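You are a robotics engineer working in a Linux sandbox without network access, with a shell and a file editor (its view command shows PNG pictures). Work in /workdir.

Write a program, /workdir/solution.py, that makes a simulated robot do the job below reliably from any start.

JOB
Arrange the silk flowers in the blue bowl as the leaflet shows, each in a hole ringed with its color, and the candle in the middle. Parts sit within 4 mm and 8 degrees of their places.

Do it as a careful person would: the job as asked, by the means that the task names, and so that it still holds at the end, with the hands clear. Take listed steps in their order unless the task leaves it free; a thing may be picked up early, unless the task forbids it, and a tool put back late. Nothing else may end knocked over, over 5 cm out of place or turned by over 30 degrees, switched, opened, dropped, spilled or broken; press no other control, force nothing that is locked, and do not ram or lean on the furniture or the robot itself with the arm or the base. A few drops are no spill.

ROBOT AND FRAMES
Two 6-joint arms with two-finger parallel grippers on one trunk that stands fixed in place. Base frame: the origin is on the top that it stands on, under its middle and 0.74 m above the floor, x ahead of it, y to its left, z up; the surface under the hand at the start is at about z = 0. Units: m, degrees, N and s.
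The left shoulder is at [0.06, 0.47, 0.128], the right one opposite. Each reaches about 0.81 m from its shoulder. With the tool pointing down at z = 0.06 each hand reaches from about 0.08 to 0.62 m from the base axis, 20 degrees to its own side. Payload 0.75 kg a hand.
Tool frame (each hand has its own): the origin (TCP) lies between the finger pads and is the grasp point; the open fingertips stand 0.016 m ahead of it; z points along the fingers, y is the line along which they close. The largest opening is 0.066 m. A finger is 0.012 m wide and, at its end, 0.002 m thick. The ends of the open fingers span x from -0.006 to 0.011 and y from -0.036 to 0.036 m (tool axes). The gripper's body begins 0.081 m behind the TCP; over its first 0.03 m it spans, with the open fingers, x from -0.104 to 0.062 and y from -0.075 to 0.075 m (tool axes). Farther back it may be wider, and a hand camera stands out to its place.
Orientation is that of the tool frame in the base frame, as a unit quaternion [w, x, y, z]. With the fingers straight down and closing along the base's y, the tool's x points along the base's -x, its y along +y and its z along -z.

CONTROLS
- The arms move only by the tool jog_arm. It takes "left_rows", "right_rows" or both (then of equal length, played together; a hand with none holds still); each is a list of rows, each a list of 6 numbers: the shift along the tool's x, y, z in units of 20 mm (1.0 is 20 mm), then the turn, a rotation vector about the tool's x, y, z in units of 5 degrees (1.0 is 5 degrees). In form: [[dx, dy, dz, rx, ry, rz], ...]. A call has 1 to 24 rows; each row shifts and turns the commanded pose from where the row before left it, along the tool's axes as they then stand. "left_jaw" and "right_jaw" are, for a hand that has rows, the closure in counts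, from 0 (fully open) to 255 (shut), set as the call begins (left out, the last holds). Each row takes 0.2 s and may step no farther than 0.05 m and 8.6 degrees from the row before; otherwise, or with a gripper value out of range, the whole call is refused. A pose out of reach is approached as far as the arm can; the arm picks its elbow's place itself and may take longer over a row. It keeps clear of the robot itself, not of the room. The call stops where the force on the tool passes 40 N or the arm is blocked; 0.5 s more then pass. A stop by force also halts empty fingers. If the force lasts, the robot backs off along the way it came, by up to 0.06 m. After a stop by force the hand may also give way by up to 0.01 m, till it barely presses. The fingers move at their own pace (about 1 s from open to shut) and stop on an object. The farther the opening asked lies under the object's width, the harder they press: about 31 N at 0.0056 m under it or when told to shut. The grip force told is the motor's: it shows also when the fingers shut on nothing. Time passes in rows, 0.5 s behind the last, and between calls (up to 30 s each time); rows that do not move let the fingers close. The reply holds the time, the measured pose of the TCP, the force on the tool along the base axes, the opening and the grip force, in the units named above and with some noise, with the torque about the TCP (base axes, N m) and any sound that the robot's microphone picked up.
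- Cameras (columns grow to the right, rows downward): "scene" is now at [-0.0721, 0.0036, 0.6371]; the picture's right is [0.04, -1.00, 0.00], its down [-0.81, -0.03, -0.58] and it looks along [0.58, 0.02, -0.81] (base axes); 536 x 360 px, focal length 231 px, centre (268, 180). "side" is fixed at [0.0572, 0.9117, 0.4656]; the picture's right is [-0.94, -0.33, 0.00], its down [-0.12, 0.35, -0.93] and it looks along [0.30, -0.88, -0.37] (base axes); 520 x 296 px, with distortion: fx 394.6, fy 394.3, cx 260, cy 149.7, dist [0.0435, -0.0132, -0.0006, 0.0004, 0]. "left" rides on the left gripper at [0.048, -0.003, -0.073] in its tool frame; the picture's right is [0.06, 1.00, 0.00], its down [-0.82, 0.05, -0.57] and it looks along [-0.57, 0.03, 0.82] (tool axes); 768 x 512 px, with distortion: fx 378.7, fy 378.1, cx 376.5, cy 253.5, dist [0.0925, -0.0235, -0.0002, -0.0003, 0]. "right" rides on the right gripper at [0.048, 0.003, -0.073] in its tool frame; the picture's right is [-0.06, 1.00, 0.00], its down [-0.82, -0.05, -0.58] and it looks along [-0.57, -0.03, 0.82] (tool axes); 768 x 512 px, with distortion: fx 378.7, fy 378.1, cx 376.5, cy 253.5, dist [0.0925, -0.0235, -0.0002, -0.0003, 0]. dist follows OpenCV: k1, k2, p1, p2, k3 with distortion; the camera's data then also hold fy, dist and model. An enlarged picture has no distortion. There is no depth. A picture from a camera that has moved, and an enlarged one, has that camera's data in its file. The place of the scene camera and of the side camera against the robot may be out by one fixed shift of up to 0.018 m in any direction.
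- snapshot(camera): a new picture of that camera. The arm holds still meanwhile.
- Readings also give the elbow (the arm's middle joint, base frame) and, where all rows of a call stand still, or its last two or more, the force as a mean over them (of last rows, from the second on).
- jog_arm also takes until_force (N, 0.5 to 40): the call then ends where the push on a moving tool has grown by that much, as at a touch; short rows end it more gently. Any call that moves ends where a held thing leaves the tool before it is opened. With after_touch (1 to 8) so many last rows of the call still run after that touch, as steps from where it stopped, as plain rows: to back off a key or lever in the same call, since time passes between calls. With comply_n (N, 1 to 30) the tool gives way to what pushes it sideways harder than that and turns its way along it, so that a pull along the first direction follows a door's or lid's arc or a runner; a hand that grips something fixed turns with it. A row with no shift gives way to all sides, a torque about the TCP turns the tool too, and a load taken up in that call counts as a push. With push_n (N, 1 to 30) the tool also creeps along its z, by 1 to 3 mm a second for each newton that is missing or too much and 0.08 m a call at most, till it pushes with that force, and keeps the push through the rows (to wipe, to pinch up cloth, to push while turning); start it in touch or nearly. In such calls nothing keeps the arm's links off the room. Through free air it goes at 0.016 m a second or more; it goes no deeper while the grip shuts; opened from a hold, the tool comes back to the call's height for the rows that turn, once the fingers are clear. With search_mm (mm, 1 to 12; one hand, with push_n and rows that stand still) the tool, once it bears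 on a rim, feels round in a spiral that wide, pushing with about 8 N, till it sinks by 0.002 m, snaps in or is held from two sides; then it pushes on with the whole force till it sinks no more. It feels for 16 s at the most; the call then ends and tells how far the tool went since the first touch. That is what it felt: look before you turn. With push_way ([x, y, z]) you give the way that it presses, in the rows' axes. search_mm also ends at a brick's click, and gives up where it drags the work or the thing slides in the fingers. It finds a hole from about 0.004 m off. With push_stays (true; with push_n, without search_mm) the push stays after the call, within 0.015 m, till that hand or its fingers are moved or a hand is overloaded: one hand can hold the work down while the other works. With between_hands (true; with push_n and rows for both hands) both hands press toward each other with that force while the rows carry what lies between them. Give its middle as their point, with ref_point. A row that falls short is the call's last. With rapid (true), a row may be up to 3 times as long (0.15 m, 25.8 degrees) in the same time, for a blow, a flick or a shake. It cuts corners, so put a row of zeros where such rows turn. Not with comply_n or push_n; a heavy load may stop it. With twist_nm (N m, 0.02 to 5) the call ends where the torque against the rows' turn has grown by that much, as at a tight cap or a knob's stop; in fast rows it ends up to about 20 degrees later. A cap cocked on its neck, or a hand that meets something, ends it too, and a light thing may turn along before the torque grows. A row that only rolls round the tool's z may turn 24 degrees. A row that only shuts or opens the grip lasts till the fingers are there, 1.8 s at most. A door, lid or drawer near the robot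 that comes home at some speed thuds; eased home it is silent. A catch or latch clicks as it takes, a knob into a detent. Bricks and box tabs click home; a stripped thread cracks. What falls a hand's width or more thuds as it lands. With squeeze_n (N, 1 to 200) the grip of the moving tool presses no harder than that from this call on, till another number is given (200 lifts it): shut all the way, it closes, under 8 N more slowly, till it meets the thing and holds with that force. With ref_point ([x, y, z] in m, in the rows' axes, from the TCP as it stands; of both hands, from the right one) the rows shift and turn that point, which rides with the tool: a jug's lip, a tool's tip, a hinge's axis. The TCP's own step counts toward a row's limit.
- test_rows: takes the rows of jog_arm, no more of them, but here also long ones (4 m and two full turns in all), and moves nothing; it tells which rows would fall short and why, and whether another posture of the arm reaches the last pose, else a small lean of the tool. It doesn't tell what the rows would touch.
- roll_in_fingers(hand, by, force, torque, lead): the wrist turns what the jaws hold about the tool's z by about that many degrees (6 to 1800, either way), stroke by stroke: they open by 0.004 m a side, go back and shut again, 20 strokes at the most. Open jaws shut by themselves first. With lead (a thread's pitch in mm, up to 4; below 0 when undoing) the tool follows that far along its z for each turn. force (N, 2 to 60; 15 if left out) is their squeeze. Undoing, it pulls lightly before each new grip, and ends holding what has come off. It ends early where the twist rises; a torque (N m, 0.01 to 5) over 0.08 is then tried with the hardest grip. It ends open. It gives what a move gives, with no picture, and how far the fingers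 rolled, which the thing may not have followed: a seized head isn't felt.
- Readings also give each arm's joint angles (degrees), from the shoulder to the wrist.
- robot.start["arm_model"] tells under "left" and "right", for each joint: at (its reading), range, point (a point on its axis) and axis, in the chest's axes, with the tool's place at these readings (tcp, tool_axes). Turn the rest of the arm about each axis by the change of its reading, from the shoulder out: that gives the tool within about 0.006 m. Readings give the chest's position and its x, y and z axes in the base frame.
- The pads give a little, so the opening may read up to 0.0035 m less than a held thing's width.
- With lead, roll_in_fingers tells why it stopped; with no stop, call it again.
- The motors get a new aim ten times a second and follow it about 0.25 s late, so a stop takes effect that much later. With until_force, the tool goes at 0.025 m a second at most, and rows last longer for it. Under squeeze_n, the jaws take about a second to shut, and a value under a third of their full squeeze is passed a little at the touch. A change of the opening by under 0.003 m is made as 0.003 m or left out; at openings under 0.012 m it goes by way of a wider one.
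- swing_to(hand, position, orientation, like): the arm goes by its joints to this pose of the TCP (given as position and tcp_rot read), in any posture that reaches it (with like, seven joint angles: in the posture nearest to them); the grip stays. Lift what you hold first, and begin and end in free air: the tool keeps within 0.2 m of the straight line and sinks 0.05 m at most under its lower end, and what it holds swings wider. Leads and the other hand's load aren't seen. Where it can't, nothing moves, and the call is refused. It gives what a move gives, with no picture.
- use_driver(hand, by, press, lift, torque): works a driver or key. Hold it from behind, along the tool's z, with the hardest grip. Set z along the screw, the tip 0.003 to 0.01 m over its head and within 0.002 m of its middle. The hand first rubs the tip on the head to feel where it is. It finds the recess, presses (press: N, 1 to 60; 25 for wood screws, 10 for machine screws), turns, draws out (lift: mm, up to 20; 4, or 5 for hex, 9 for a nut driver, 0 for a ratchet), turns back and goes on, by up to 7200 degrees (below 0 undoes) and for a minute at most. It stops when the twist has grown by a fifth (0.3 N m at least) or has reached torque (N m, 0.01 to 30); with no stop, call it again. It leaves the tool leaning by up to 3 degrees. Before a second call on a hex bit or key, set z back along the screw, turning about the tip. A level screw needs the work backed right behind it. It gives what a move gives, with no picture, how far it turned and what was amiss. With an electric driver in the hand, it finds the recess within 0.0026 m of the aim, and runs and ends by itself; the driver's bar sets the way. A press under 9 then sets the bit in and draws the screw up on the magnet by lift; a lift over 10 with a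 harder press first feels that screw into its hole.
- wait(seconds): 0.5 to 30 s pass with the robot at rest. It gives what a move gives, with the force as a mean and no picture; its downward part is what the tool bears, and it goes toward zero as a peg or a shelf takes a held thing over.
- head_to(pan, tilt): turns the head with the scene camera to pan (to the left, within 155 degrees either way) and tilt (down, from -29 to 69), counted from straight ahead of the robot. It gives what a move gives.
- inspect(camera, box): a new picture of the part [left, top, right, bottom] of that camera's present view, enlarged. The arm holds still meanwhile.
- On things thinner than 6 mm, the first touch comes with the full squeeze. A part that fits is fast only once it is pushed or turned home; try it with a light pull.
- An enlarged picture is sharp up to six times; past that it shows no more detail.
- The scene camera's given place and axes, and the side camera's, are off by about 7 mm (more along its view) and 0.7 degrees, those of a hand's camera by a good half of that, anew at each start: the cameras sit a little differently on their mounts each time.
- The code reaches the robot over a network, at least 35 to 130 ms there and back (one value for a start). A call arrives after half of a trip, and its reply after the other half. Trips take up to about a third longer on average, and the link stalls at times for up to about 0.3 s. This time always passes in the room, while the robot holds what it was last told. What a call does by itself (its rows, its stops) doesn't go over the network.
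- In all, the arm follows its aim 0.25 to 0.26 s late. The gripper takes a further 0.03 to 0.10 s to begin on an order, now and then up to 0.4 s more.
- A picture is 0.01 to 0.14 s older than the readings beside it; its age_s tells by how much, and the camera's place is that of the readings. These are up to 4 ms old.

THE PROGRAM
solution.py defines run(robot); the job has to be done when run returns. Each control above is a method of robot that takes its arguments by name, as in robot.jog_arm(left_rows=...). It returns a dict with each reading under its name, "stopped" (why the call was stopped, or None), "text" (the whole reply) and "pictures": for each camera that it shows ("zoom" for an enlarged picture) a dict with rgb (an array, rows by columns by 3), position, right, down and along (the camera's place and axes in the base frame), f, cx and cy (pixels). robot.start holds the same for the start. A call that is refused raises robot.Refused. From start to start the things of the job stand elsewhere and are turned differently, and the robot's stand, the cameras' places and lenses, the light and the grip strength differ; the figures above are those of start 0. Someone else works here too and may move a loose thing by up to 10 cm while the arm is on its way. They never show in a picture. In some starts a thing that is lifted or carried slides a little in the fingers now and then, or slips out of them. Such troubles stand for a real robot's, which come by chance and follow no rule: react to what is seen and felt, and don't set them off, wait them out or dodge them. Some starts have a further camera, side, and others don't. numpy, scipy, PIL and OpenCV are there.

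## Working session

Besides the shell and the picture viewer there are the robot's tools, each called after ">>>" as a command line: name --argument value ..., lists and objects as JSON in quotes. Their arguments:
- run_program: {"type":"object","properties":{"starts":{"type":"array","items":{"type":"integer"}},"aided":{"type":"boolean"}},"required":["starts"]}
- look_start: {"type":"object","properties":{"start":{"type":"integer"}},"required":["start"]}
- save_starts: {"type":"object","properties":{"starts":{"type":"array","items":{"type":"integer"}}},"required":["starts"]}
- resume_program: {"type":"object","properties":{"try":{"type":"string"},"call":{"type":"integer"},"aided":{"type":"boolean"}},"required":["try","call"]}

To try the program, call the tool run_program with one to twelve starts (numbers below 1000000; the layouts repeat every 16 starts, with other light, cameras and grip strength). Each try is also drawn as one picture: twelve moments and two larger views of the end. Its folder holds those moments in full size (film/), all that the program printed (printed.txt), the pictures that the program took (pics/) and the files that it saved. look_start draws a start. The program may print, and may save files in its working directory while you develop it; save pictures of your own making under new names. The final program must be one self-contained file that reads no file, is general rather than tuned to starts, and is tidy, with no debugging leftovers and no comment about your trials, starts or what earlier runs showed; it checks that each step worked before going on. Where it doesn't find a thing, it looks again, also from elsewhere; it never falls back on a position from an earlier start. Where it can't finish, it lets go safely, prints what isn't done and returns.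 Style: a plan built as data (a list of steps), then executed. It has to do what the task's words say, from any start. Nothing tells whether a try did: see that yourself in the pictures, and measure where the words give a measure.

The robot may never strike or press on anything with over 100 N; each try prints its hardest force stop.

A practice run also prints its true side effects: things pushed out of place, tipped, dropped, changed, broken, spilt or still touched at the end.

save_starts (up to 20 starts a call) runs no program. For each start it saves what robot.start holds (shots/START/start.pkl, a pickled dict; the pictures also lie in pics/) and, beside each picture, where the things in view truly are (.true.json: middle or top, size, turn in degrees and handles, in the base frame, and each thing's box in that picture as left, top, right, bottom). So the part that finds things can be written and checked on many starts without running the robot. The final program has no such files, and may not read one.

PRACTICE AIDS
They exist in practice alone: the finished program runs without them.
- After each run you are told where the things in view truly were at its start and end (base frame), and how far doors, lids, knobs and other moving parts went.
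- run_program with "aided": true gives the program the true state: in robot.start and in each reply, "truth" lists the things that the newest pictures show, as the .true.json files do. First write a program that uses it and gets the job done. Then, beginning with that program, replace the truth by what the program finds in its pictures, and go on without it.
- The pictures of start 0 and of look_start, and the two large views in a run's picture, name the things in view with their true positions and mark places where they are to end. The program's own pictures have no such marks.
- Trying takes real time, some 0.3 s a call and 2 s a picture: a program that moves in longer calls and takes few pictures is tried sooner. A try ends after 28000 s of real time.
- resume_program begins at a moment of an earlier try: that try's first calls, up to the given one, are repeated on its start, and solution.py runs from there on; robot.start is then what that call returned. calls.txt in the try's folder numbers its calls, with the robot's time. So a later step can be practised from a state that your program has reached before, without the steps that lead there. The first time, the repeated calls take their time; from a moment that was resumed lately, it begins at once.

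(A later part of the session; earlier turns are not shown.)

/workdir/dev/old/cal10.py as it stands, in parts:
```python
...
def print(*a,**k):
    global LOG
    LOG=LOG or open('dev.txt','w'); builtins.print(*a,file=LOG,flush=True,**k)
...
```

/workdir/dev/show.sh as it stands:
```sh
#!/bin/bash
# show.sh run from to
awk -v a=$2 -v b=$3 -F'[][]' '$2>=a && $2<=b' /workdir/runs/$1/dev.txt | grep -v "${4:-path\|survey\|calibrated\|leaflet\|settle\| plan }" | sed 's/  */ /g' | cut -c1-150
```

```bash
cd /workdir/runs; /workdir/dev/show.sh 014_start10 402 475 "path\|held" | sed 's/settle//'; python - <<'E'
import cv2,glob,numpy as np
def near(run,n,cam):
    fs=sorted(glob.glob(f'/workdir/runs/{run}/pics/*_{cam}.png')); return fs
import re
for run in ('014_start1','014_start10'):
    print(run,[re.sub(r'.*/|\.png','',f) for f in sorted(glob.glob(f'/workdir/runs/{run}/pics/*.png'))][-62:-20 if run=='014_start1' else None])
E
```

```text
[404] in hand turned 1.0 grip [-2.3 -0.1 -0.6] fit [0.9628 0.9681 0. ] axis [-0.8732 0.0103 -0.4873]
[405] frog stays [0.3 0.1 0.2 0.2]
[407]  0 10.3 [ 0.98 0.85 -0.3 -0.53 -0.11 -0.46] lag [ 0.19 -0.18 1.17 -0.42 -0.51 0.73] way [-0.6 -0.1 5.5 -2.9 -2.7 5.6]
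[408]  1 5.7 [-0.17 0.19 0.45 -0.04 0.09 0.59] lag [-0.79 -1.03 1.46 0.12 -0.4 1.19] way [-0.6 -0.1 5.5 -2.9 -2.7 5.6]
[409]  2 5.7 [-0.26 0.47 -0.09 0.18 0.08 -0.02] lag [-0.62 -1.22 1.01 0.16 -0.49 0.6 ] way [-0.6 -0.1 5.5 -2.9 -2.7 5.6]
[410]  3 5.5 [-0.27 0.37 0.07 0.18 -0.11 -0.01] lag [-0.46 -1.5 1.07 0.05 -0.54 0.61] way [-0.6 -0.1 5.5 -2.9 -2.7 5.6]
[411]  4 1.4 [-0.12 0.38 -0.9 0.92 0.38 -1.34] lag [-0.3 -1.72 1.03 -0.06 -0.47 0.61] way [-0.6 -0.1 5.5 -2.9 -2.7 5.6]
[412] hover tulip mid [0.38 0.09 0.171] axis [-0.18 0.1 0.98] fit [0.96 0.97 0. ] score 32 ERR [-2. -0. 2.7] dtilt 1.0
[413] probe [-2.8 -2.3 0.5] [0. 3. 5.2]
[418] in hand turned 3.5 grip [-2.3 -0.5 0.2] fit [0.9484 0.9995 0. ] axis [-0.9013 0.0106 -0.4332]
[419] frog stays [0.2 0.1 0.1 0.2]
[421]  0 9.5 [ 0.8 1.43 -1.24 -0.22 -0.01 -1.38] lag [ 0.06 0.25 0.43 -0.11 -0.24 -0.01] way [-0.6 -0.5 6.4 -2. -2.3 5.8]
[422]  1 6.0 [-0.11 0.76 -0.6 0.4 0.51 -0.25] lag [-0.74 -1.18 1.67 0.11 -0.22 1.37] way [-0.6 -0.5 6.4 -2. -2.3 5.8]
[423]  2 6.3 [-0.35 -0.06 0.93 0.04 -0.4 0.78] lag [-0.63 -1.94 2.27 -0.29 -0.73 1.62] way [-0.6 -0.5 6.4 -2. -2.3 5.8]
[424]  3 5.2 [-0.11 -0.05 0.78 0.02 -0.08 0.41] lag [-0.42 -1.9 1.71 -0.31 -0.49 1.15] way [-0.6 -0.5 6.4 -2. -2.3 5.8]
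[425]  4 1.9 [-0.1 -0.1 0.46 -0.17 -0.18 0.26] lag [-0.35 -1.88 1.24 -0.32 -0.44 0.91] way [-0.6 -0.5 6.4 -2. -2.3 5.8]
[426]  5 4.0 [-0.03 -0.16 -0.32 -0.02 0.07 -0.22] lag [-0.29 -1.82 0.97 -0.22 -0.34 0.75] way [-0.6 -0.5 6.4 -2. -2.3 5.8]
[427] hover tulip mid [0.38 0.09 0.175] axis [-0.19 0.09 0.98] fit [0.95 1. 0. ] score 32 ERR [-2. -0.7 2.2] dtilt 1.0
[428] probe [-2.2 -2.7 0.2] [0.6 4. 5.1]
[433] in hand turned 2.8 grip [-3.4 -0.2 0.4] fit [0.9903 0.9896 0.4875] axis [-0.9208 0.0181 -0.3896]
[434] frog stays [0.2 0.1 0.1 0.2]
[436]  0 11.9 [ 0.99 0.49 0.04 -0.21 -0.22 -0.02] lag [ 0.15 -0.86 1.76 -0.39 -0.59 1.15] way [-0.6 -0.1 5.7 -2.1 -1.9 5.6]
[437]  1 8.1 [-0.44 0.41 0.24 -0.19 0.2 0.21] lag [-0.83 -1.34 1.72 -0.18 -0.37 1.18] way [-0.6 -0.1 5.7 -2.1 -1.9 5.6]
[438]  2 4.9 [-0.11 0.07 0.28 0.59 -0.14 -0.25] lag [-0.4 -1.75 1.48 0. -0.57 0.96] way [-0.6 -0.1 5.7 -2.1 -1.9 5.6]
[439]  3 1.7 [-0.02 0.08 0.13 -0.01 -0.14 0.08] lag [-0.33 -1.79 1.32 -0.35 -0.49 1.11] way [-0.6 -0.1 5.7 -2.1 -1.9 5.6]
[440]  4 2.0 [ 0.03 0.05 0.23 -0.06 0.03 0.36] lag [-0.32 -1.84 1.24 -0.34 -0.4 1.06] way [-0.6 -0.1 5.7 -2.1 -1.9 5.6]
[441]  5 2.3 [-0.17 -0.19 0.32 -0.11 -0.32 -0.26] lag [-0.33 -1.87 1.1 -0.31 -0.42 0.84] way [-0.6 -0.1 5.7 -2.1 -1.9 5.6]
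[442] hover tulip mid [0.378 0.091 0.171] axis [-0.19 0.1 0.98] fit [0.99 0.99 0.49] score 33 ERR [-2.6 -0.1 3.1] dtilt 1.3
[443] probe [-0.9 -1.6 -4.3] [1.2 3.9 0.9]
[449] in hand turned 0.2 grip [-3.5 -0.3 -0.7] fit [0.9638 0.9376 0.325 ] axis [-0.9193 0.0193 -0.3932]
[450] frog stays [0.2 0.1 0.1 0.2]
[452]  0 9.0 [ 0.81 1.42 -1.4 -0.28 0.16 -1.09] lag [ 0.06 0.34 -0.09 0.03 -0.16 0.04] way [-0.6 -0. 5.5 -2.1 -1.9 5.6]
[453]  1 5.3 [ 0.01 0.09 0.26 0.56 -0.19 0.12] lag [-0.74 -1.08 1.31 0.31 -0.32 1.14] way [-0.6 -0. 5.5 -2.1 -1.9 5.6]
[454]  2 7.2 [-0.5 0.16 0.2 0.2 0.09 -0.19] lag [-0.76 -1.17 1.05 -0.25 -0.13 1.02] way [-0.6 -0. 5.5 -2.1 -1.9 5.6]
[455]  3 2.7 [-0.15 0.56 -0.7 0.11 0.41 -0.14] lag [-0.46 -1.27 0.93 -0.38 -0.18 1.13] way [-0.6 -0. 5.5 -2.1 -1.9 5.6]
[456]  4 4.5 [-0.09 0.36 0.02 0.14 -0.01 -0.11] lag [-0.36 -1.6 1.35 -0.44 -0.43 1.21] way [-0.6 -0. 5.5 -2.1 -1.9 5.6]
[457]  5 2.5 [-0.02 -0. 0.5 -0.22 -0.23 0.35] lag [-0.31 -1.82 1.34 -0.53 -0.42 1.28] way [-0.6 -0. 5.5 -2.1 -1.9 5.6]
[458] hover tulip mid [0.38 0.087 0.169] axis [-0.19 0.1 0.98] fit [0.96 0.94 0.32] score 30 ERR [-0.3 0.3 3. ] dtilt 2.1
[459] probe [-3.4 -0.2 1.4] [-0.9 4. 3.4]
[465] in hand turned 4.4 grip [-1.9 -0.5 1.4] fit [0.9882 0.9946 1. ] axis [-0.9468 0.0225 -0.321 ]
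[466] frog stays [0.2 0. 0.1 0.2]
[468]  0 3.4 [ 0.17 -0.18 -0.04 -0.08 -0.21 -0.14] lag [ 0.01 -0.47 1.1 -0.2 -0.33 0.69] way [-0.6 0.2 5. -2.2 -1.3 5.5]
[469]  1 1.4 [ 0.03 -0.29 0.53 0.08 -0.25 0.07] lag [-0.16 -0.29 1.13 -0.13 -0.12 0.84] way [-0.6 0.2 5. -2.2 -1.3 5.5]
[470]  2 1.2 [ 0.05 0.16 -0.44 0.07 0.34 -0.38] lag [-0.19 0. 0.6 -0.2 0.13 0.76] way [-0.6 0.2 5. -2.2 -1.3 5.5]
[471]  3 0.5 [ 0.06 0.12 -0.01 -0.32 0.2 0.35] lag [-0.22 -0.09 0.87 -0.25 -0.07 0.99] way [-0.6 0.2 5. -2.2 -1.3 5.5]
[472] hover tulip mid [0.382 0.092 0.172] axis [-0.19 0.09 0.98] fit [0.99 0.99 1. ] score 35 ERR [-2. -0.9 1.5] dtilt 0.2
[473] probe [ -1.6 -2.7 -12.4] [-0.4 1.2 0.4]
[474] home [ -4.2 -4.9 -26. ] [-1.4 1.3 6.5] 0.0237
014_start1 ['497_right', '500_right', '502_right', '506_left', '508_left', '512_left', '519_scene', '520_zoom', '521_zoom', '522_zoom', '523_zoom', '524_zoom', '525_zoom', '526_zoom', '528_left', '530_left', '532_left', '534_left', '537_right', '539_right', '541_right', '544_right', '548_left', '550_left', '554_left', '561_zoom', '563_zoom', '564_zoom', '567_zoom', '572_left', '577_right', '579_right', '584_right', '591_zoom', '594_zoom', '595_zoom', '600_zoom', '605_right', '608_right', '610_right', '614_right', '621_zoom']
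014_start10 ['519_zoom', '525_zoom', '531_right', '535_right', '537_right', '540_right', '548_zoom', '550_zoom', '551_zoom', '558_zoom', '563_right', '567_left', '569_left', '573_left', '582_scene', '583_zoom', '584_zoom', '585_zoom', '587_scene', '588_zoom', '589_zoom', '590_zoom', '592_scene', '593_zoom', '594_zoom', '595_zoom', '601_scene', '602_zoom', '603_zoom', '604_zoom', '606_scene', '607_zoom', '608_zoom', '609_zoom', '611_scene', '612_zoom', '613_zoom', '614_zoom', '620_scene', '621_zoom', '622_zoom', '623_zoom', '625_scene', '626_zoom', '627_zoom', '628_zoom', '630_scene', '631_zoom', '632_zoom', '633_zoom', '639_scene', '640_zoom', '641_zoom', '642_zoom', '644_scene', '645_zoom', '646_zoom', '647_zoom', '649_scene', '650_zoom', '651_zoom', '652_zoom']
```

```bash
cd /workdir/dev; ls; wc -l s*.py; cat build.py; cat s1_base.py
```

```text
build.py
col1.py
feas.py
load.py
old
s1_base.py
s2_sight.py
s3_find.py
s4_cell.py
s5_plan.py
s6_job.py
s9_dev.py
sheet.py
show.sh
tdiag.py
tplan.py
tsticks.py
  558 s1_base.py
  257 s2_sight.py
  237 s3_find.py
  257 s4_cell.py
  221 s5_plan.py
  298 s6_job.py
   43 s9_dev.py
    8 sheet.py
 1879 total
import sys
parts=['s1_base.py','s2_sight.py','s3_find.py','s4_cell.py','s5_plan.py','s6_job.py']
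src=''.join(open('/workdir/dev/'+p).read() for p in parts)
if 'final' in sys.argv: src=''.join(l for l in src.splitlines(True) if '#DEV' not in l)
else: src+=open('/workdir/dev/s9_dev.py').read()
compile(src,'solution.py','exec'); open('/workdir/solution.py','w').write(src); print(len(src.splitlines()),'lines')
"""Builds the silk flower centerpiece: frog into the bowl, nine flowers into the frog, then the candle.

The arms and cameras are first calibrated on the frog's coloured rings.  Every flower is then found
in the pictures, taken by its head, measured in the hand and pushed into its hole along the hole's axis.
"""
from dataclasses import dataclass, field, replace
from functools import cached_property

import cv2
import numpy as np
from scipy.ndimage import maximum_filter
from scipy.optimize import least_squares, linear_sum_assignment
from scipy.sparse.csgraph import dijkstra
from scipy.spatial.transform import Rotation

cv2.setNumThreads(1)
UP = np.array([0.0, 0.0, 1.0])
FAR = 3.0
TABLE_LOW, TABLE_HIGH = np.array([-0.04, -0.66]), np.array([0.76, 0.68])
RNG = np.random.default_rng(0)


class Setback(Exception):
    """A step went wrong in a way that a new look and a new try may mend."""


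# ---------------------------------------------------------------- the parts

@dataclass(frozen=True)
class Kind:
    """A stick-shaped part. Lengths run along its axis from the end that goes into the frog."""
    name: str
    length: float
    stem_radius: float
    bare: float          # the stem has no leaves up to here
    head: float          # middle of the head, where the part is held
    head_radius: float
    head_half: float     # half of the head's length
    grip_width: float    # opening that is read when the head is held
    lying_slope: float   # rise of the axis, in degrees, when the part lies on the table
    stem_colour: str
    head_colour: str


MUM = Kind("white chrysanthemum", 0.119, 0.00325, 0.045, 0.102, 0.022, 0.015, 0.036, 12, "green", "white")
ROSE = Kind("red rose", 0.120, 0.00325, 0.045, 0.103, 0.020, 0.016, 0.032, 11, "green", "red")
TULIP = Kind("yellow tulip", 0.179, 0.00325, 0.092, 0.158, 0.016, 0.021, 0.023, 5, "green", "yellow")
CANDLE = Kind("candle", 0.190, 0.0095, 0.165, 0.165, 0.008, 0.020, 0.013, 0, "ivory", "ivory")
KINDS = (MUM, ROSE, TULIP, CANDLE)

FROG_RADIUS, FROG_HEIGHT, CUP_RADIUS, CUP_HEIGHT = 0.0555, 0.030, 0.0145, 0.024
RING_INNER, RING_OUTER = 0.0065, 0.0092
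BOWL_RADIUS, BOWL_HEIGHT, BOWL_FLOOR = 0.083, 0.071, 0.047
HOLDER_LENGTHS, HOLDER_WIDTH, HOLDER_HEIGHT = (0.204, 0.272), 0.064, 0.035
LEAFLET_WIDTH, LEAFLET_HEIGHT, LEAFLET_LEAN = 0.42, 0.29, np.radians(24)


@dataclass(frozen=True)
class Hole:
    """A hole of the frog, in the frame of the frog's top."""
    kind: Kind
    bearing: float
    radius: float
    lean: float
    height: float = 0.0
    depth: float = 0.028

    def frame(self):
        """Frame at the mouth, with z pointing out of the hole."""
        turn = rot_z(np.radians(self.bearing))
        return pose(turn @ rot_y(np.radians(self.lean)), turn @ [self.radius, 0, self.height])


RINGED_HOLES = [Hole(kind, first + 120 * k, radius, lean)
                for kind, first, radius, lean in ((MUM, 0, 0.0445, 24), (ROSE, 60, 0.0445, 24), (TULIP, 30, 0.025, 12))
                for k in range(3)]
HOLES = RINGED_HOLES + [Hole(CANDLE, 0, 0, 0, CUP_HEIGHT, 0.026)]


# ---------------------------------------------------------------- geometry (all of it works on stacks, too)

def rot_about(angle, i, j):
    angle = np.asarray(angle, float)
    out = np.zeros(angle.shape + (3, 3))
    out[..., 3 - i - j, 3 - i - j] = 1
    out[..., i, i] = out[..., j, j] = np.cos(angle)
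    out[..., j, i] = np.sin(angle)
    out[..., i, j] = -out[..., j, i]
    return out


def rot_x(angle):
    return rot_about(angle, 1, 2)


def rot_y(angle):
    return rot_about(angle, 2, 0)


def rot_z(angle):
    return rot_about(angle, 0, 1)


def pose(rotation=np.eye(3), position=(0.0, 0.0, 0.0)):
    rotation, position = np.asarray(rotation, float), np.asarray(position, float)
    out = np.zeros(np.broadcast_shapes(rotation.shape[:-2], position.shape[:-1]) + (4, 4))
    out[..., :3, :3], out[..., :3, 3], out[..., 3, 3] = rotation, position, 1
    return out


def shift(x=0.0, y=0.0, z=0.0):
    return pose(position=np.stack(np.broadcast_arrays(x, y, z), -1))


def nudge(six):
    """Pose made of a shift and a rotation vector."""
    return pose(cv2.Rodrigues(np.array(six[3:], float))[0], six[:3])


def inverse(frame):
    back = np.swapaxes(frame[..., :3, :3], -1, -2)
    return pose(back, -(back @ frame[..., :3, 3:])[..., 0])


def apply(frame, points):
    return np.asarray(points, float) @ np.swapaxes(frame[..., :3, :3], -1, -2) + frame[..., None, :3, 3]


def norm(vectors):
    return np.sqrt(np.sum(np.square(vectors), -1))


def unit(vectors):
    return np.asarray(vectors, float) / (norm(vectors)[..., None] + 1e-12)


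def angle_between(a, b):
    return np.degrees(np.arccos(np.clip(np.sum(unit(a) * unit(b), -1), -1, 1)))


def direction(bearing, rise=0.0):
    bearing, rise = np.broadcast_arrays(bearing, rise)
    return np.stack([np.cos(rise) * np.cos(bearing), np.cos(rise) * np.sin(bearing), np.sin(rise)], -1)


def frame_along(position, z, x_hint=(0.01, 0.003, 1.0)):
    """Frame with the given z axis whose x axis is as near as can be to the hint."""
    z = unit(z)
    x = unit(x_hint - z * np.sum(z * x_hint, -1)[..., None])
    return pose(np.stack([x, np.cross(z, x), np.broadcast_to(z, x.shape)], -1), position)


def grid(*axes):
    """All combinations of the values on the axes, as one flat array for each axis."""
    return [a.ravel() for a in np.meshgrid(*axes, indexing="ij")]


# ---------------------------------------------------------------- solids and the model of the table

class Cylinder:
    def __init__(self, a, b, radius):
        a, b = np.asarray(a, float), np.asarray(b, float)
        self.middle, self.axis, self.half, self.radius = (a + b) / 2, unit(b - a), norm(b - a) / 2, radius
        self.reach = np.hypot(self.half, radius)

    def distance(self, points):
        offset = points - self.middle
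        along = offset @ self.axis
        out = np.sqrt(np.maximum(np.einsum("ij,ij->i", offset, offset) - along * along, 0)) - self.radius
        over = np.abs(along) - self.half
        return np.minimum(np.maximum(out, over), 0) + np.hypot(np.maximum(out, 0), np.maximum(over, 0))

    def span(self, eye, rays):
        """Distances along the unit rays at which they go in and come out."""
        start = eye - self.middle
        along, way = start @ self.axis, rays @ self.axis + 1e-9
        a, b = 1 - way * way + 1e-8, np.sum(rays * start, -1) - along * way
        root = np.sqrt(np.maximum(b * b - a * (norm(start) ** 2 - along * along - self.radius ** 2), 0))
        cap = self.half / np.abs(way)
        return np.maximum((-b - root) / a, -along / way - cap), np.minimum((-b + root) / a, -along / way + cap)


class Box:
    def __init__(self, frame, size):
        self.frame, self.half = frame, np.asarray(size) / 2
        self.middle, self.reach = frame[:3, 3], norm(self.half)

    def distance(self, points):
        out = np.abs((points - self.middle) @ self.frame[:3, :3]) - self.half
        return np.minimum(out.max(-1), 0) + norm(np.maximum(out, 0))

    def span(self, eye, rays):
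        """Distances along the unit rays at which they go in and come out."""
        start, way = (eye - self.middle) @ self.frame[:3, :3], rays @ self.frame[:3, :3] + 1e-9
        side = self.half / np.abs(way)
        return (-start / way - side).max(-1), (-start / way + side).min(-1)


def upright(position, low, high, radius):
    return Cylinder([position[0], position[1], low], [position[0], position[1], high], radius)


def gaps(points, solids, limit=0.1):
    """Distance of each point from the nearest solid, up to the limit."""
    flat = points.reshape(-1, 3)
    out, square = np.full(len(flat), limit), np.einsum("ij,ij->i", flat, flat)
    for solid in solids:
        near = np.flatnonzero(square - 2 * flat @ solid.middle < (solid.reach + limit) ** 2 - solid.middle @ solid.middle)
        if len(near):
            out[near] = np.minimum(out[near], solid.distance(flat[near]))
    return out.reshape(points.shape[:-1])


def ranges(eye, rays, solids):
    """How far each unit ray gets before it meets one of the solids."""
    out = np.full(rays.shape[:-1], FAR)
    for solid in solids:
        near, far = solid.span(eye, rays)
        out = np.where((near < far) & (far > 0), np.minimum(out, near), out)
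    return out


@dataclass(eq=False)
class Stick:
    """A flower or the candle: its lower end and the direction from there to its head."""
    kind: Kind
    tip: np.ndarray
    axis: np.ndarray
    score: float = 0.0
    fit: np.ndarray = None    # how well its stem, its lower end and its head fit the pictures (0 to 1)

    @property
    def plausible(self):
        return self.fit[0] > 0.2 and self.fit[2] > 0.2

    def at(self, along):
        return self.tip + np.multiply.outer(along, self.axis)

    @property
    def head(self):
        return self.at(self.kind.head)

    def frame(self):
        return frame_along(self.tip, self.axis)

    def moved(self, frame):
        return replace(self, tip=apply(frame, [self.tip])[0], axis=frame[:3, :3] @ self.axis)

    def solids(self):
        kind = self.kind
        neck = self.at(kind.head - kind.head_half)
        return [Cylinder(self.tip, neck, kind.stem_radius), Cylinder(neck, self.at(kind.length), kind.head_radius)]

    def balls(self):
        """Rows of x, y, z and radius."""
        kind = self.kind
        along = np.linspace(kind.stem_radius, kind.head - kind.head_half, 9)
        return np.vstack([np.c_[self.at(along), np.full(9, kind.stem_radius)], np.r_[self.head, kind.head_radius]])


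def frog_solids(frog):
    top, axis = frog[:3, 3], frog[:3, 2]
    return [Cylinder(top - axis * FROG_HEIGHT, top, FROG_RADIUS), Cylinder(top, top + axis * CUP_HEIGHT, CUP_RADIUS)]


def seated(hole, frog):
    """The part of that hole as it stands when it is home."""
    mouth = frog @ hole.frame()
    return Stick(hole.kind, mouth[:3, 3] - mouth[:3, 2] * hole.depth, mouth[:3, 2])


@dataclass
class Table:
    """What is known of the things on the table."""
    bowl: np.ndarray = None      # x and y of its middle
    frog: np.ndarray = None      # frame of its top
    leaflet: np.ndarray = None   # frame at the middle of its lower edge, x pointing behind it
    holders: list = field(default_factory=list)
    loose: list = field(default_factory=list)
    filled: list = field(default_factory=list)

    def bowl_solids(self):
        if self.bowl is None:
            return []
        return [upright(self.bowl, 0.045, BOWL_HEIGHT, BOWL_RADIUS), upright(self.bowl, 0, 0.045, 0.062)]

    def leaflet_solids(self):
        if self.leaflet is None:
            return []
        panel = self.leaflet @ pose(rot_y(LEAFLET_LEAN)) @ shift(0.02, 0, LEAFLET_HEIGHT / 2)
        return [Box(panel, (0.04, LEAFLET_WIDTH, LEAFLET_HEIGHT)),
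                Box(self.leaflet @ shift(0.14, 0, 0.07), (0.14, LEAFLET_WIDTH, 0.14))]

    def placed(self):
        return [seated(hole, self.frog) for hole in self.filled]

    def empty(self, kind):
        return [hole for hole in HOLES if hole.kind is kind and hole not in self.filled]

    def fixed_solids(self):
        return self.holders + self.leaflet_solids() + self.bowl_solids() + ([] if self.frog is None else frog_solids(self.frog))

    def loose_solids(self, without=None):
        return [solid for stick in self.loose if stick is not without for solid in stick.solids()]

    def built_solids(self):
        return self.fixed_solids() + [solid for stick in self.placed() for solid in stick.solids()]

    def solids(self):
        return self.built_solids() + self.loose_solids()


# ---------------------------------------------------------------- the arms

UPPER_ARM, UPPER_BEND, FOREARM, HAND = np.hypot(0.3, 0.06), np.arctan2(0.06, 0.3), 0.3, 0.1997
JOINT_LOW = np.radians([-60, -60, 28, -168, 14, -168])     # inside the real ranges and off the singular postures
JOINT_HIGH = np.radians([150, 66, 170, 168, 120, 168])
JOINT_COST = np.array([1.0, 1.0, 0.8, 0.4, 0.4, 0.3])
PARKED = np.radians([0, -35, 85, 0, 100, 0])
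FULL_OPENING = 0.066
STILL = [0.0] * 6
FAST, BRISK, SLOW = 0.045, 0.015, 0.005    # the tool's way in one row
RUN_UP = np.radians([1.4, 1.6, 1.6, 2.4, 2.0, 2.0])
PAD = np.array([0.002, 0.0, 0.003])    # where a held thing's axis should pass, in the tool frame

# Balls that cover a finger (x, y beyond the pad, z, radius) and the rest of the hand (x, y, z, radius).
FINGER_BALLS = np.array([(x, y, z, r) for xs, y, z, r in (
    ((0.000, 0.006), 0.001, 0.014, 0.002), ((-0.002, 0.006), 0.003, 0.007, 0.003),
    ((-0.004, 0.007), 0.0045, 0.0, 0.004), ((-0.007, 0.007), 0.0075, -0.01, 0.006),
    ((-0.009, 0.009), 0.011, -0.022, 0.008), ((-0.012, 0.010), 0.015, -0.036, 0.011),
    ((-0.017, 0.017), 0.016, -0.051, 0.013), ((-0.009, 0.009), 0.016, -0.068, 0.013)) for x in xs])
BRACKET_BALLS = np.array([(-0.088, -0.008, -0.116, 0.023), (-0.088, 0.008, -0.116, 0.023), (-0.055, 0, -0.125, 0.024)])
BODY_BALLS = np.array([(x, y, -0.089, 0.018) for x in (-0.014, 0.01) for y in np.linspace(-0.065, 0.065, 6)]
                      + [(0.05, 0, -0.081, 0.015), (-0.01, 0, -0.12, 0.034), (-0.01, 0, -0.16, 0.038)])
ROBOT_SOLIDS = [Cylinder([0.02, 0, 0], [-0.06, 0, 0.3], 0.032), upright((0.02, 0), 0, 0.025, 0.052)] + [
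    solid for y in (-0.47, 0.47) for solid in (upright((0.06, y), 0, 0.02, 0.11), upright((0.06, y), 0, 0.15, 0.075),
                                               Box(shift(-0.07, y, 0.04), (0.14, 0.12, 0.08)))]
HEAD_SOLID = Cylinder([-0.06, 0, 0.3], [-0.13, 0, 0.7], 0.07)
ROOM_LOW, ROOM_HIGH = np.array([-0.2, -0.76]), np.array([0.8, 0.78])


def hand_balls(opening, load=None):
    finger = FINGER_BALLS + [0, opening / 2, 0, 0]
    return np.vstack([BRACKET_BALLS, BODY_BALLS, finger, finger * [1, -1, 1, 1]] + ([] if load is None else [load]))


def finger_solids(tool, opening):
    return [Box(tool @ shift(0.001, side * (opening + thick) / 2, (back + front) / 2), (wide, thick + 0.004, front - back))
            for side in (-1, 1) for back, front, wide, thick in
            ((0.003, 0.019, 0.024, 0.007), (-0.012, 0.003, 0.032, 0.014), (-0.07, -0.012, 0.05, 0.026))]


class Kinematics:
    def __init__(self, name):
        self.name = name
        self.sign = -1.0 if name == "left" else 1.0
        self.shoulder = np.array([0.06, -0.47 * self.sign, 0.128])

    def chain(self, q):
        """Tool pose, elbow and wrist."""
        waist = rot_z(self.sign * q[..., 0])
        elbow = self.shoulder + (waist @ rot_y(q[..., 1] + UPPER_BEND))[..., 2] * UPPER_ARM
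        forearm = waist @ rot_y(q[..., 1] + q[..., 2])
        wrist = elbow + forearm[..., 2] * FOREARM
        tool = forearm @ rot_z(self.sign * q[..., 3]) @ rot_y(q[..., 4]) @ rot_z(self.sign * q[..., 5])
        return pose(tool, wrist + tool[..., 2] * HAND), elbow, wrist

    def forward(self, q):
        return self.chain(q)[0]

    def backward(self, tool):
        """Joint angles with the elbow up and the wrist bent down. Out of reach, the elbow comes out straight."""
        wrist = tool[..., :3, 3] - tool[..., :3, 2] * HAND - self.shoulder
        waist = np.arctan2(wrist[..., 1], wrist[..., 0])
        bend = np.arccos(np.clip((norm(wrist) ** 2 - UPPER_ARM ** 2 - FOREARM ** 2) / (2 * UPPER_ARM * FOREARM), -1, 1))
        upper = (np.arctan2(norm(wrist[..., :2]), wrist[..., 2])
                 - np.arctan2(FOREARM * np.sin(bend), UPPER_ARM + FOREARM * np.cos(bend)))
        rest = np.swapaxes(rot_z(waist) @ rot_y(upper + bend), -1, -2) @ tool[..., :3, :3]
        return np.stack([self.sign * waist, upper - UPPER_BEND, bend + UPPER_BEND,
                         self.sign * np.arctan2(rest[..., 1, 2], rest[..., 0, 2]),
                         np.arccos(np.clip(rest[..., 2, 2], -1, 1)),
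                         self.sign * np.arctan2(rest[..., 2, 1], -rest[..., 2, 0])], -1)

    def balls(self, q, hand):
        """Middles and radii of the balls that cover the hand and the arm."""
        tool, elbow, wrist = self.chain(q)
        links = [elbow + (wrist - elbow) * t for t in np.linspace(0, 1, 7)] + [(elbow * 3 + self.shoulder) / 4]
        return (np.concatenate([apply(tool, hand[:, :3]), np.stack(links, -2)], -2),
                np.r_[hand[:, 3], 0.055, np.full(6, 0.038), 0.05])

    def solids(self, q, opening):
        tool, elbow, wrist = self.chain(q)
        return [Cylinder(self.shoulder, elbow, 0.06), Cylinder(elbow, wrist, 0.05), *finger_solids(tool, opening),
                Box(tool @ shift(-0.002, 0, -0.09), (0.05, 0.17, 0.05)), Box(tool @ shift(-0.02, 0, -0.15), (0.18, 0.08, 0.18))]

    def clearance(self, q, hand, solids, tip_weight=1):
        """Least gap between the arm in these postures and the solids, the room and the arm itself.

        The gap between the fingertips and the table counts tip_weight times.
        """
        middles, radii = self.balls(q, hand)
        gap = np.minimum(gaps(middles, solids), np.minimum(ROOM_HIGH - middles[..., :2], middles[..., :2] - ROOM_LOW).min(-1))
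        gap = np.minimum(gap - radii, (middles[..., 2] - radii) * np.where(radii < 0.007, tip_weight, 1))
        wrist, elbow = middles[..., -2:-1, :], middles[..., -8:-7, :]
        bracket = middles[..., :len(BRACKET_BALLS), :]
        forearm = segment_distance(bracket, elbow, wrist) - BRACKET_BALLS[:, 3] - 0.01
        upper_arm = segment_distance(middles[..., :len(hand), :], self.shoulder, elbow) - hand[:, 3] - 0.045
        return np.minimum(gap.min(-1), np.minimum(forearm.min(-1), upper_arm.min(-1)))


def segment_distance(points, a, b):
    along = np.clip(np.sum((points - a) * (b - a), -1) / np.sum((b - a) ** 2, -1), 0, 1)
    return norm(points - a - along[..., None] * (b - a))


def joint_room(q):
    """How far, in degrees, a posture is from its nearest joint limit."""
    return np.degrees(np.minimum(q - JOINT_LOW, JOINT_HIGH - q).min(-1))


def stroke_room(q):
    """The same for strokes (postures along the last but one axis); none if a joint would wrap round on the way."""
    return np.where(np.abs(np.diff(q, axis=-2)).max((-1, -2)) < 0.8, joint_room(q).min(-1), -1.0)


def effort(a, b):
    return norm((a - b) * JOINT_COST)


def find_path(arm, start, goal, hand, solids, margin):
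    """Postures from start to goal between which straight joint moves keep the margin, or None."""
    ends = np.array([start, goal])
    room = np.minimum(arm.clearance(ends, hand, solids) - 0.002, margin)

    def free(a, b):
        q = np.linspace(a, b, int(effort(a, b) / 0.025) + 2)
        needed = np.minimum(margin, np.minimum(room[0] + 0.04 * effort(q, start), room[1] + 0.04 * effort(q, goal)))
        return np.all(arm.clearance(q, hand, solids) >= needed)

    if free(start, goal):
        return [goal]
    tools = arm.forward(ends)
    ways_out = [step for d in (0.05, 0.1, 0.17) for step in (shift(z=d) @ tools, tools @ shift(z=-d))]
    for count in (25, 60):
        aside = [shift(*RNG.normal((0, 0, 0.07), 0.05)) @ tools for _ in range(count // 3)]
        between = start + (goal - start) * RNG.uniform(0, 1, (count, 1))
        between += RNG.normal([0, -0.3, -0.1, 0, 0, 0], [0.2, 0.25, 0.3, 0.3, 0.3, 0.3], (count, 6))
        nodes = np.vstack([*arm.backward(np.array(ways_out + aside)), ends - [0, 0.4, 0, 0, 0, 0], between, PARKED])
        nodes = np.clip(nodes, JOINT_LOW, JOINT_HIGH)
        nodes = np.vstack([ends, nodes[arm.clearance(nodes, hand, solids) > margin]])
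        cost = effort(nodes[:, None], nodes) + 0.15
        checked = set()
        for _ in range(8 * count):
            before = dijkstra(cost, indices=1, return_predecessors=True)[1]
            if before[0] < 0:
                break
            path = [0]
            while path[-1] != 1:
                path.append(before[path[-1]])
            for edge in zip(path, path[1:]):
                if edge not in checked and not free(*nodes[list(edge)]):
                    cost[edge] = cost[edge[::-1]] = 0
                    break
                checked.add(edge)
            else:
                return list(nodes[path[1:]])
    return None


class Arm(Kinematics):
    """Drives one arm. Postures are true ones: what the motors read plus the calibrated offsets."""

    def __init__(self, robot, name):
        super().__init__(name)
        self.robot = robot
        self.offset = np.zeros(6)    # true minus read joint angles
        self.lag = np.zeros(6)       # commanded minus read joint angles, from sag and friction
        self.load = None             # balls that cover what the hand holds
        self.take(robot.start)
        self.command = self.read_pose

    def take(self, reply):
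        w, x, y, z = reply[self.name + "_tcp_rot"]
        self.read_pose = pose(Rotation.from_quat([x, y, z, w]).as_matrix(), reply[self.name + "_position"])
        self.read_q = np.radians(np.delete(reply[self.name + "_joint angles"], 2))
        self.opening = reply[self.name + "_gripper_width"]
        self.force = np.array(reply[self.name + "_force"])

    @property
    def q(self):
        return self.backward(self.read_pose) + self.offset

    @property
    def tool(self):
        return self.forward(self.q)

    def hand(self):
        return hand_balls(self.opening, self.load)

    def row_to(self, target):
        step = inverse(self.command) @ target
        self.command = target
        return np.r_[step[:3, 3] / 0.02, Rotation.from_matrix(step[:3, :3]).as_rotvec(degrees=True) / 5].tolist()

    def send(self, rows, **options):
        """Plays the rows; tells why they were stopped, if they were."""
        for first in range(0, len(rows), 24):
            reply = self.robot.jog_arm(**{self.name + "_rows": rows[first:first + 24]}, **options)
            self.take(reply)
            if reply["stopped"]:
                self.command, self.lag = self.read_pose, np.zeros(6)
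                return reply["stopped"]
        return None

    def rows_through(self, postures, step, rests=0):
        """Rows for straight joint moves through the postures, in which the tool goes at most one step."""
        rows, last = [], self.backward(self.command)
        for q in postures:
            q = q - self.offset + self.lag
            tools = self.forward(np.linspace(last, q, 13))
            moves = inverse(tools[:-1]) @ tools[1:]
            turn = np.degrees(Rotation.from_matrix(moves[:, :3, :3]).magnitude().max())
            count = int(12 * max(norm(moves[:, :3, 3]).max() / step, turn / min(8.0, step * 250))) + 1
            rows += [self.row_to(tool) for tool in self.forward(np.linspace(last, q, count + 1)[1:])] + [STILL] * rests
            last = q
        return rows

    def play(self, rows):
        stopped = self.send(rows + [STILL])
        if stopped:
            raise Setback(f"the {self.name} arm was stopped on its way ({stopped})")

    def move(self, postures, step, rests=0):
        self.play(self.rows_through(postures, step, rests))

    def learn(self, wanted, gain=1.0):
        """Adds what the arm fell short of the wanted posture to all further commands."""
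        self.lag = np.clip(self.lag + gain * (wanted - self.q), -0.09, 0.09)

    def settle(self, start, goal, point, tolerance):
        """Goes from start to goal until that point of the tool arrives, each time making up for what it fell short.

        Every joint takes a run-up longer than its friction's dead band, so that it falls short by the same each time.
        """
        run_up = goal - np.sign(goal - start) * np.maximum(np.abs(goal - start), RUN_UP)
        for run in range(6):
            self.play(self.rows_through([run_up], BRISK, rests=1) + self.rows_through([goal], SLOW))
            miss = norm(apply(self.tool, [point]) - apply(self.forward(goal), [point]))[0]
            log('   settle', run, round(miss * 1000, 1), np.degrees(self.q - goal).round(2), 'lag', np.degrees(self.lag).round(2), 'way', np.degrees(goal - start).round(1))  #DEV
            if miss < tolerance * (1 + 0.25 * run):
                return
            self.learn(goal, 1.0 if run < 2 else 0.6)
        if miss > 0.005:
            raise Setback(f"the {self.name} hand does not get to where it should")

    def grip(self, opening):
        jaw = int(np.clip(round(255 * (1 - opening / FULL_OPENING)), 0, 255))
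        self.send([STILL] * 6, **{self.name + "_jaw": jaw})
```

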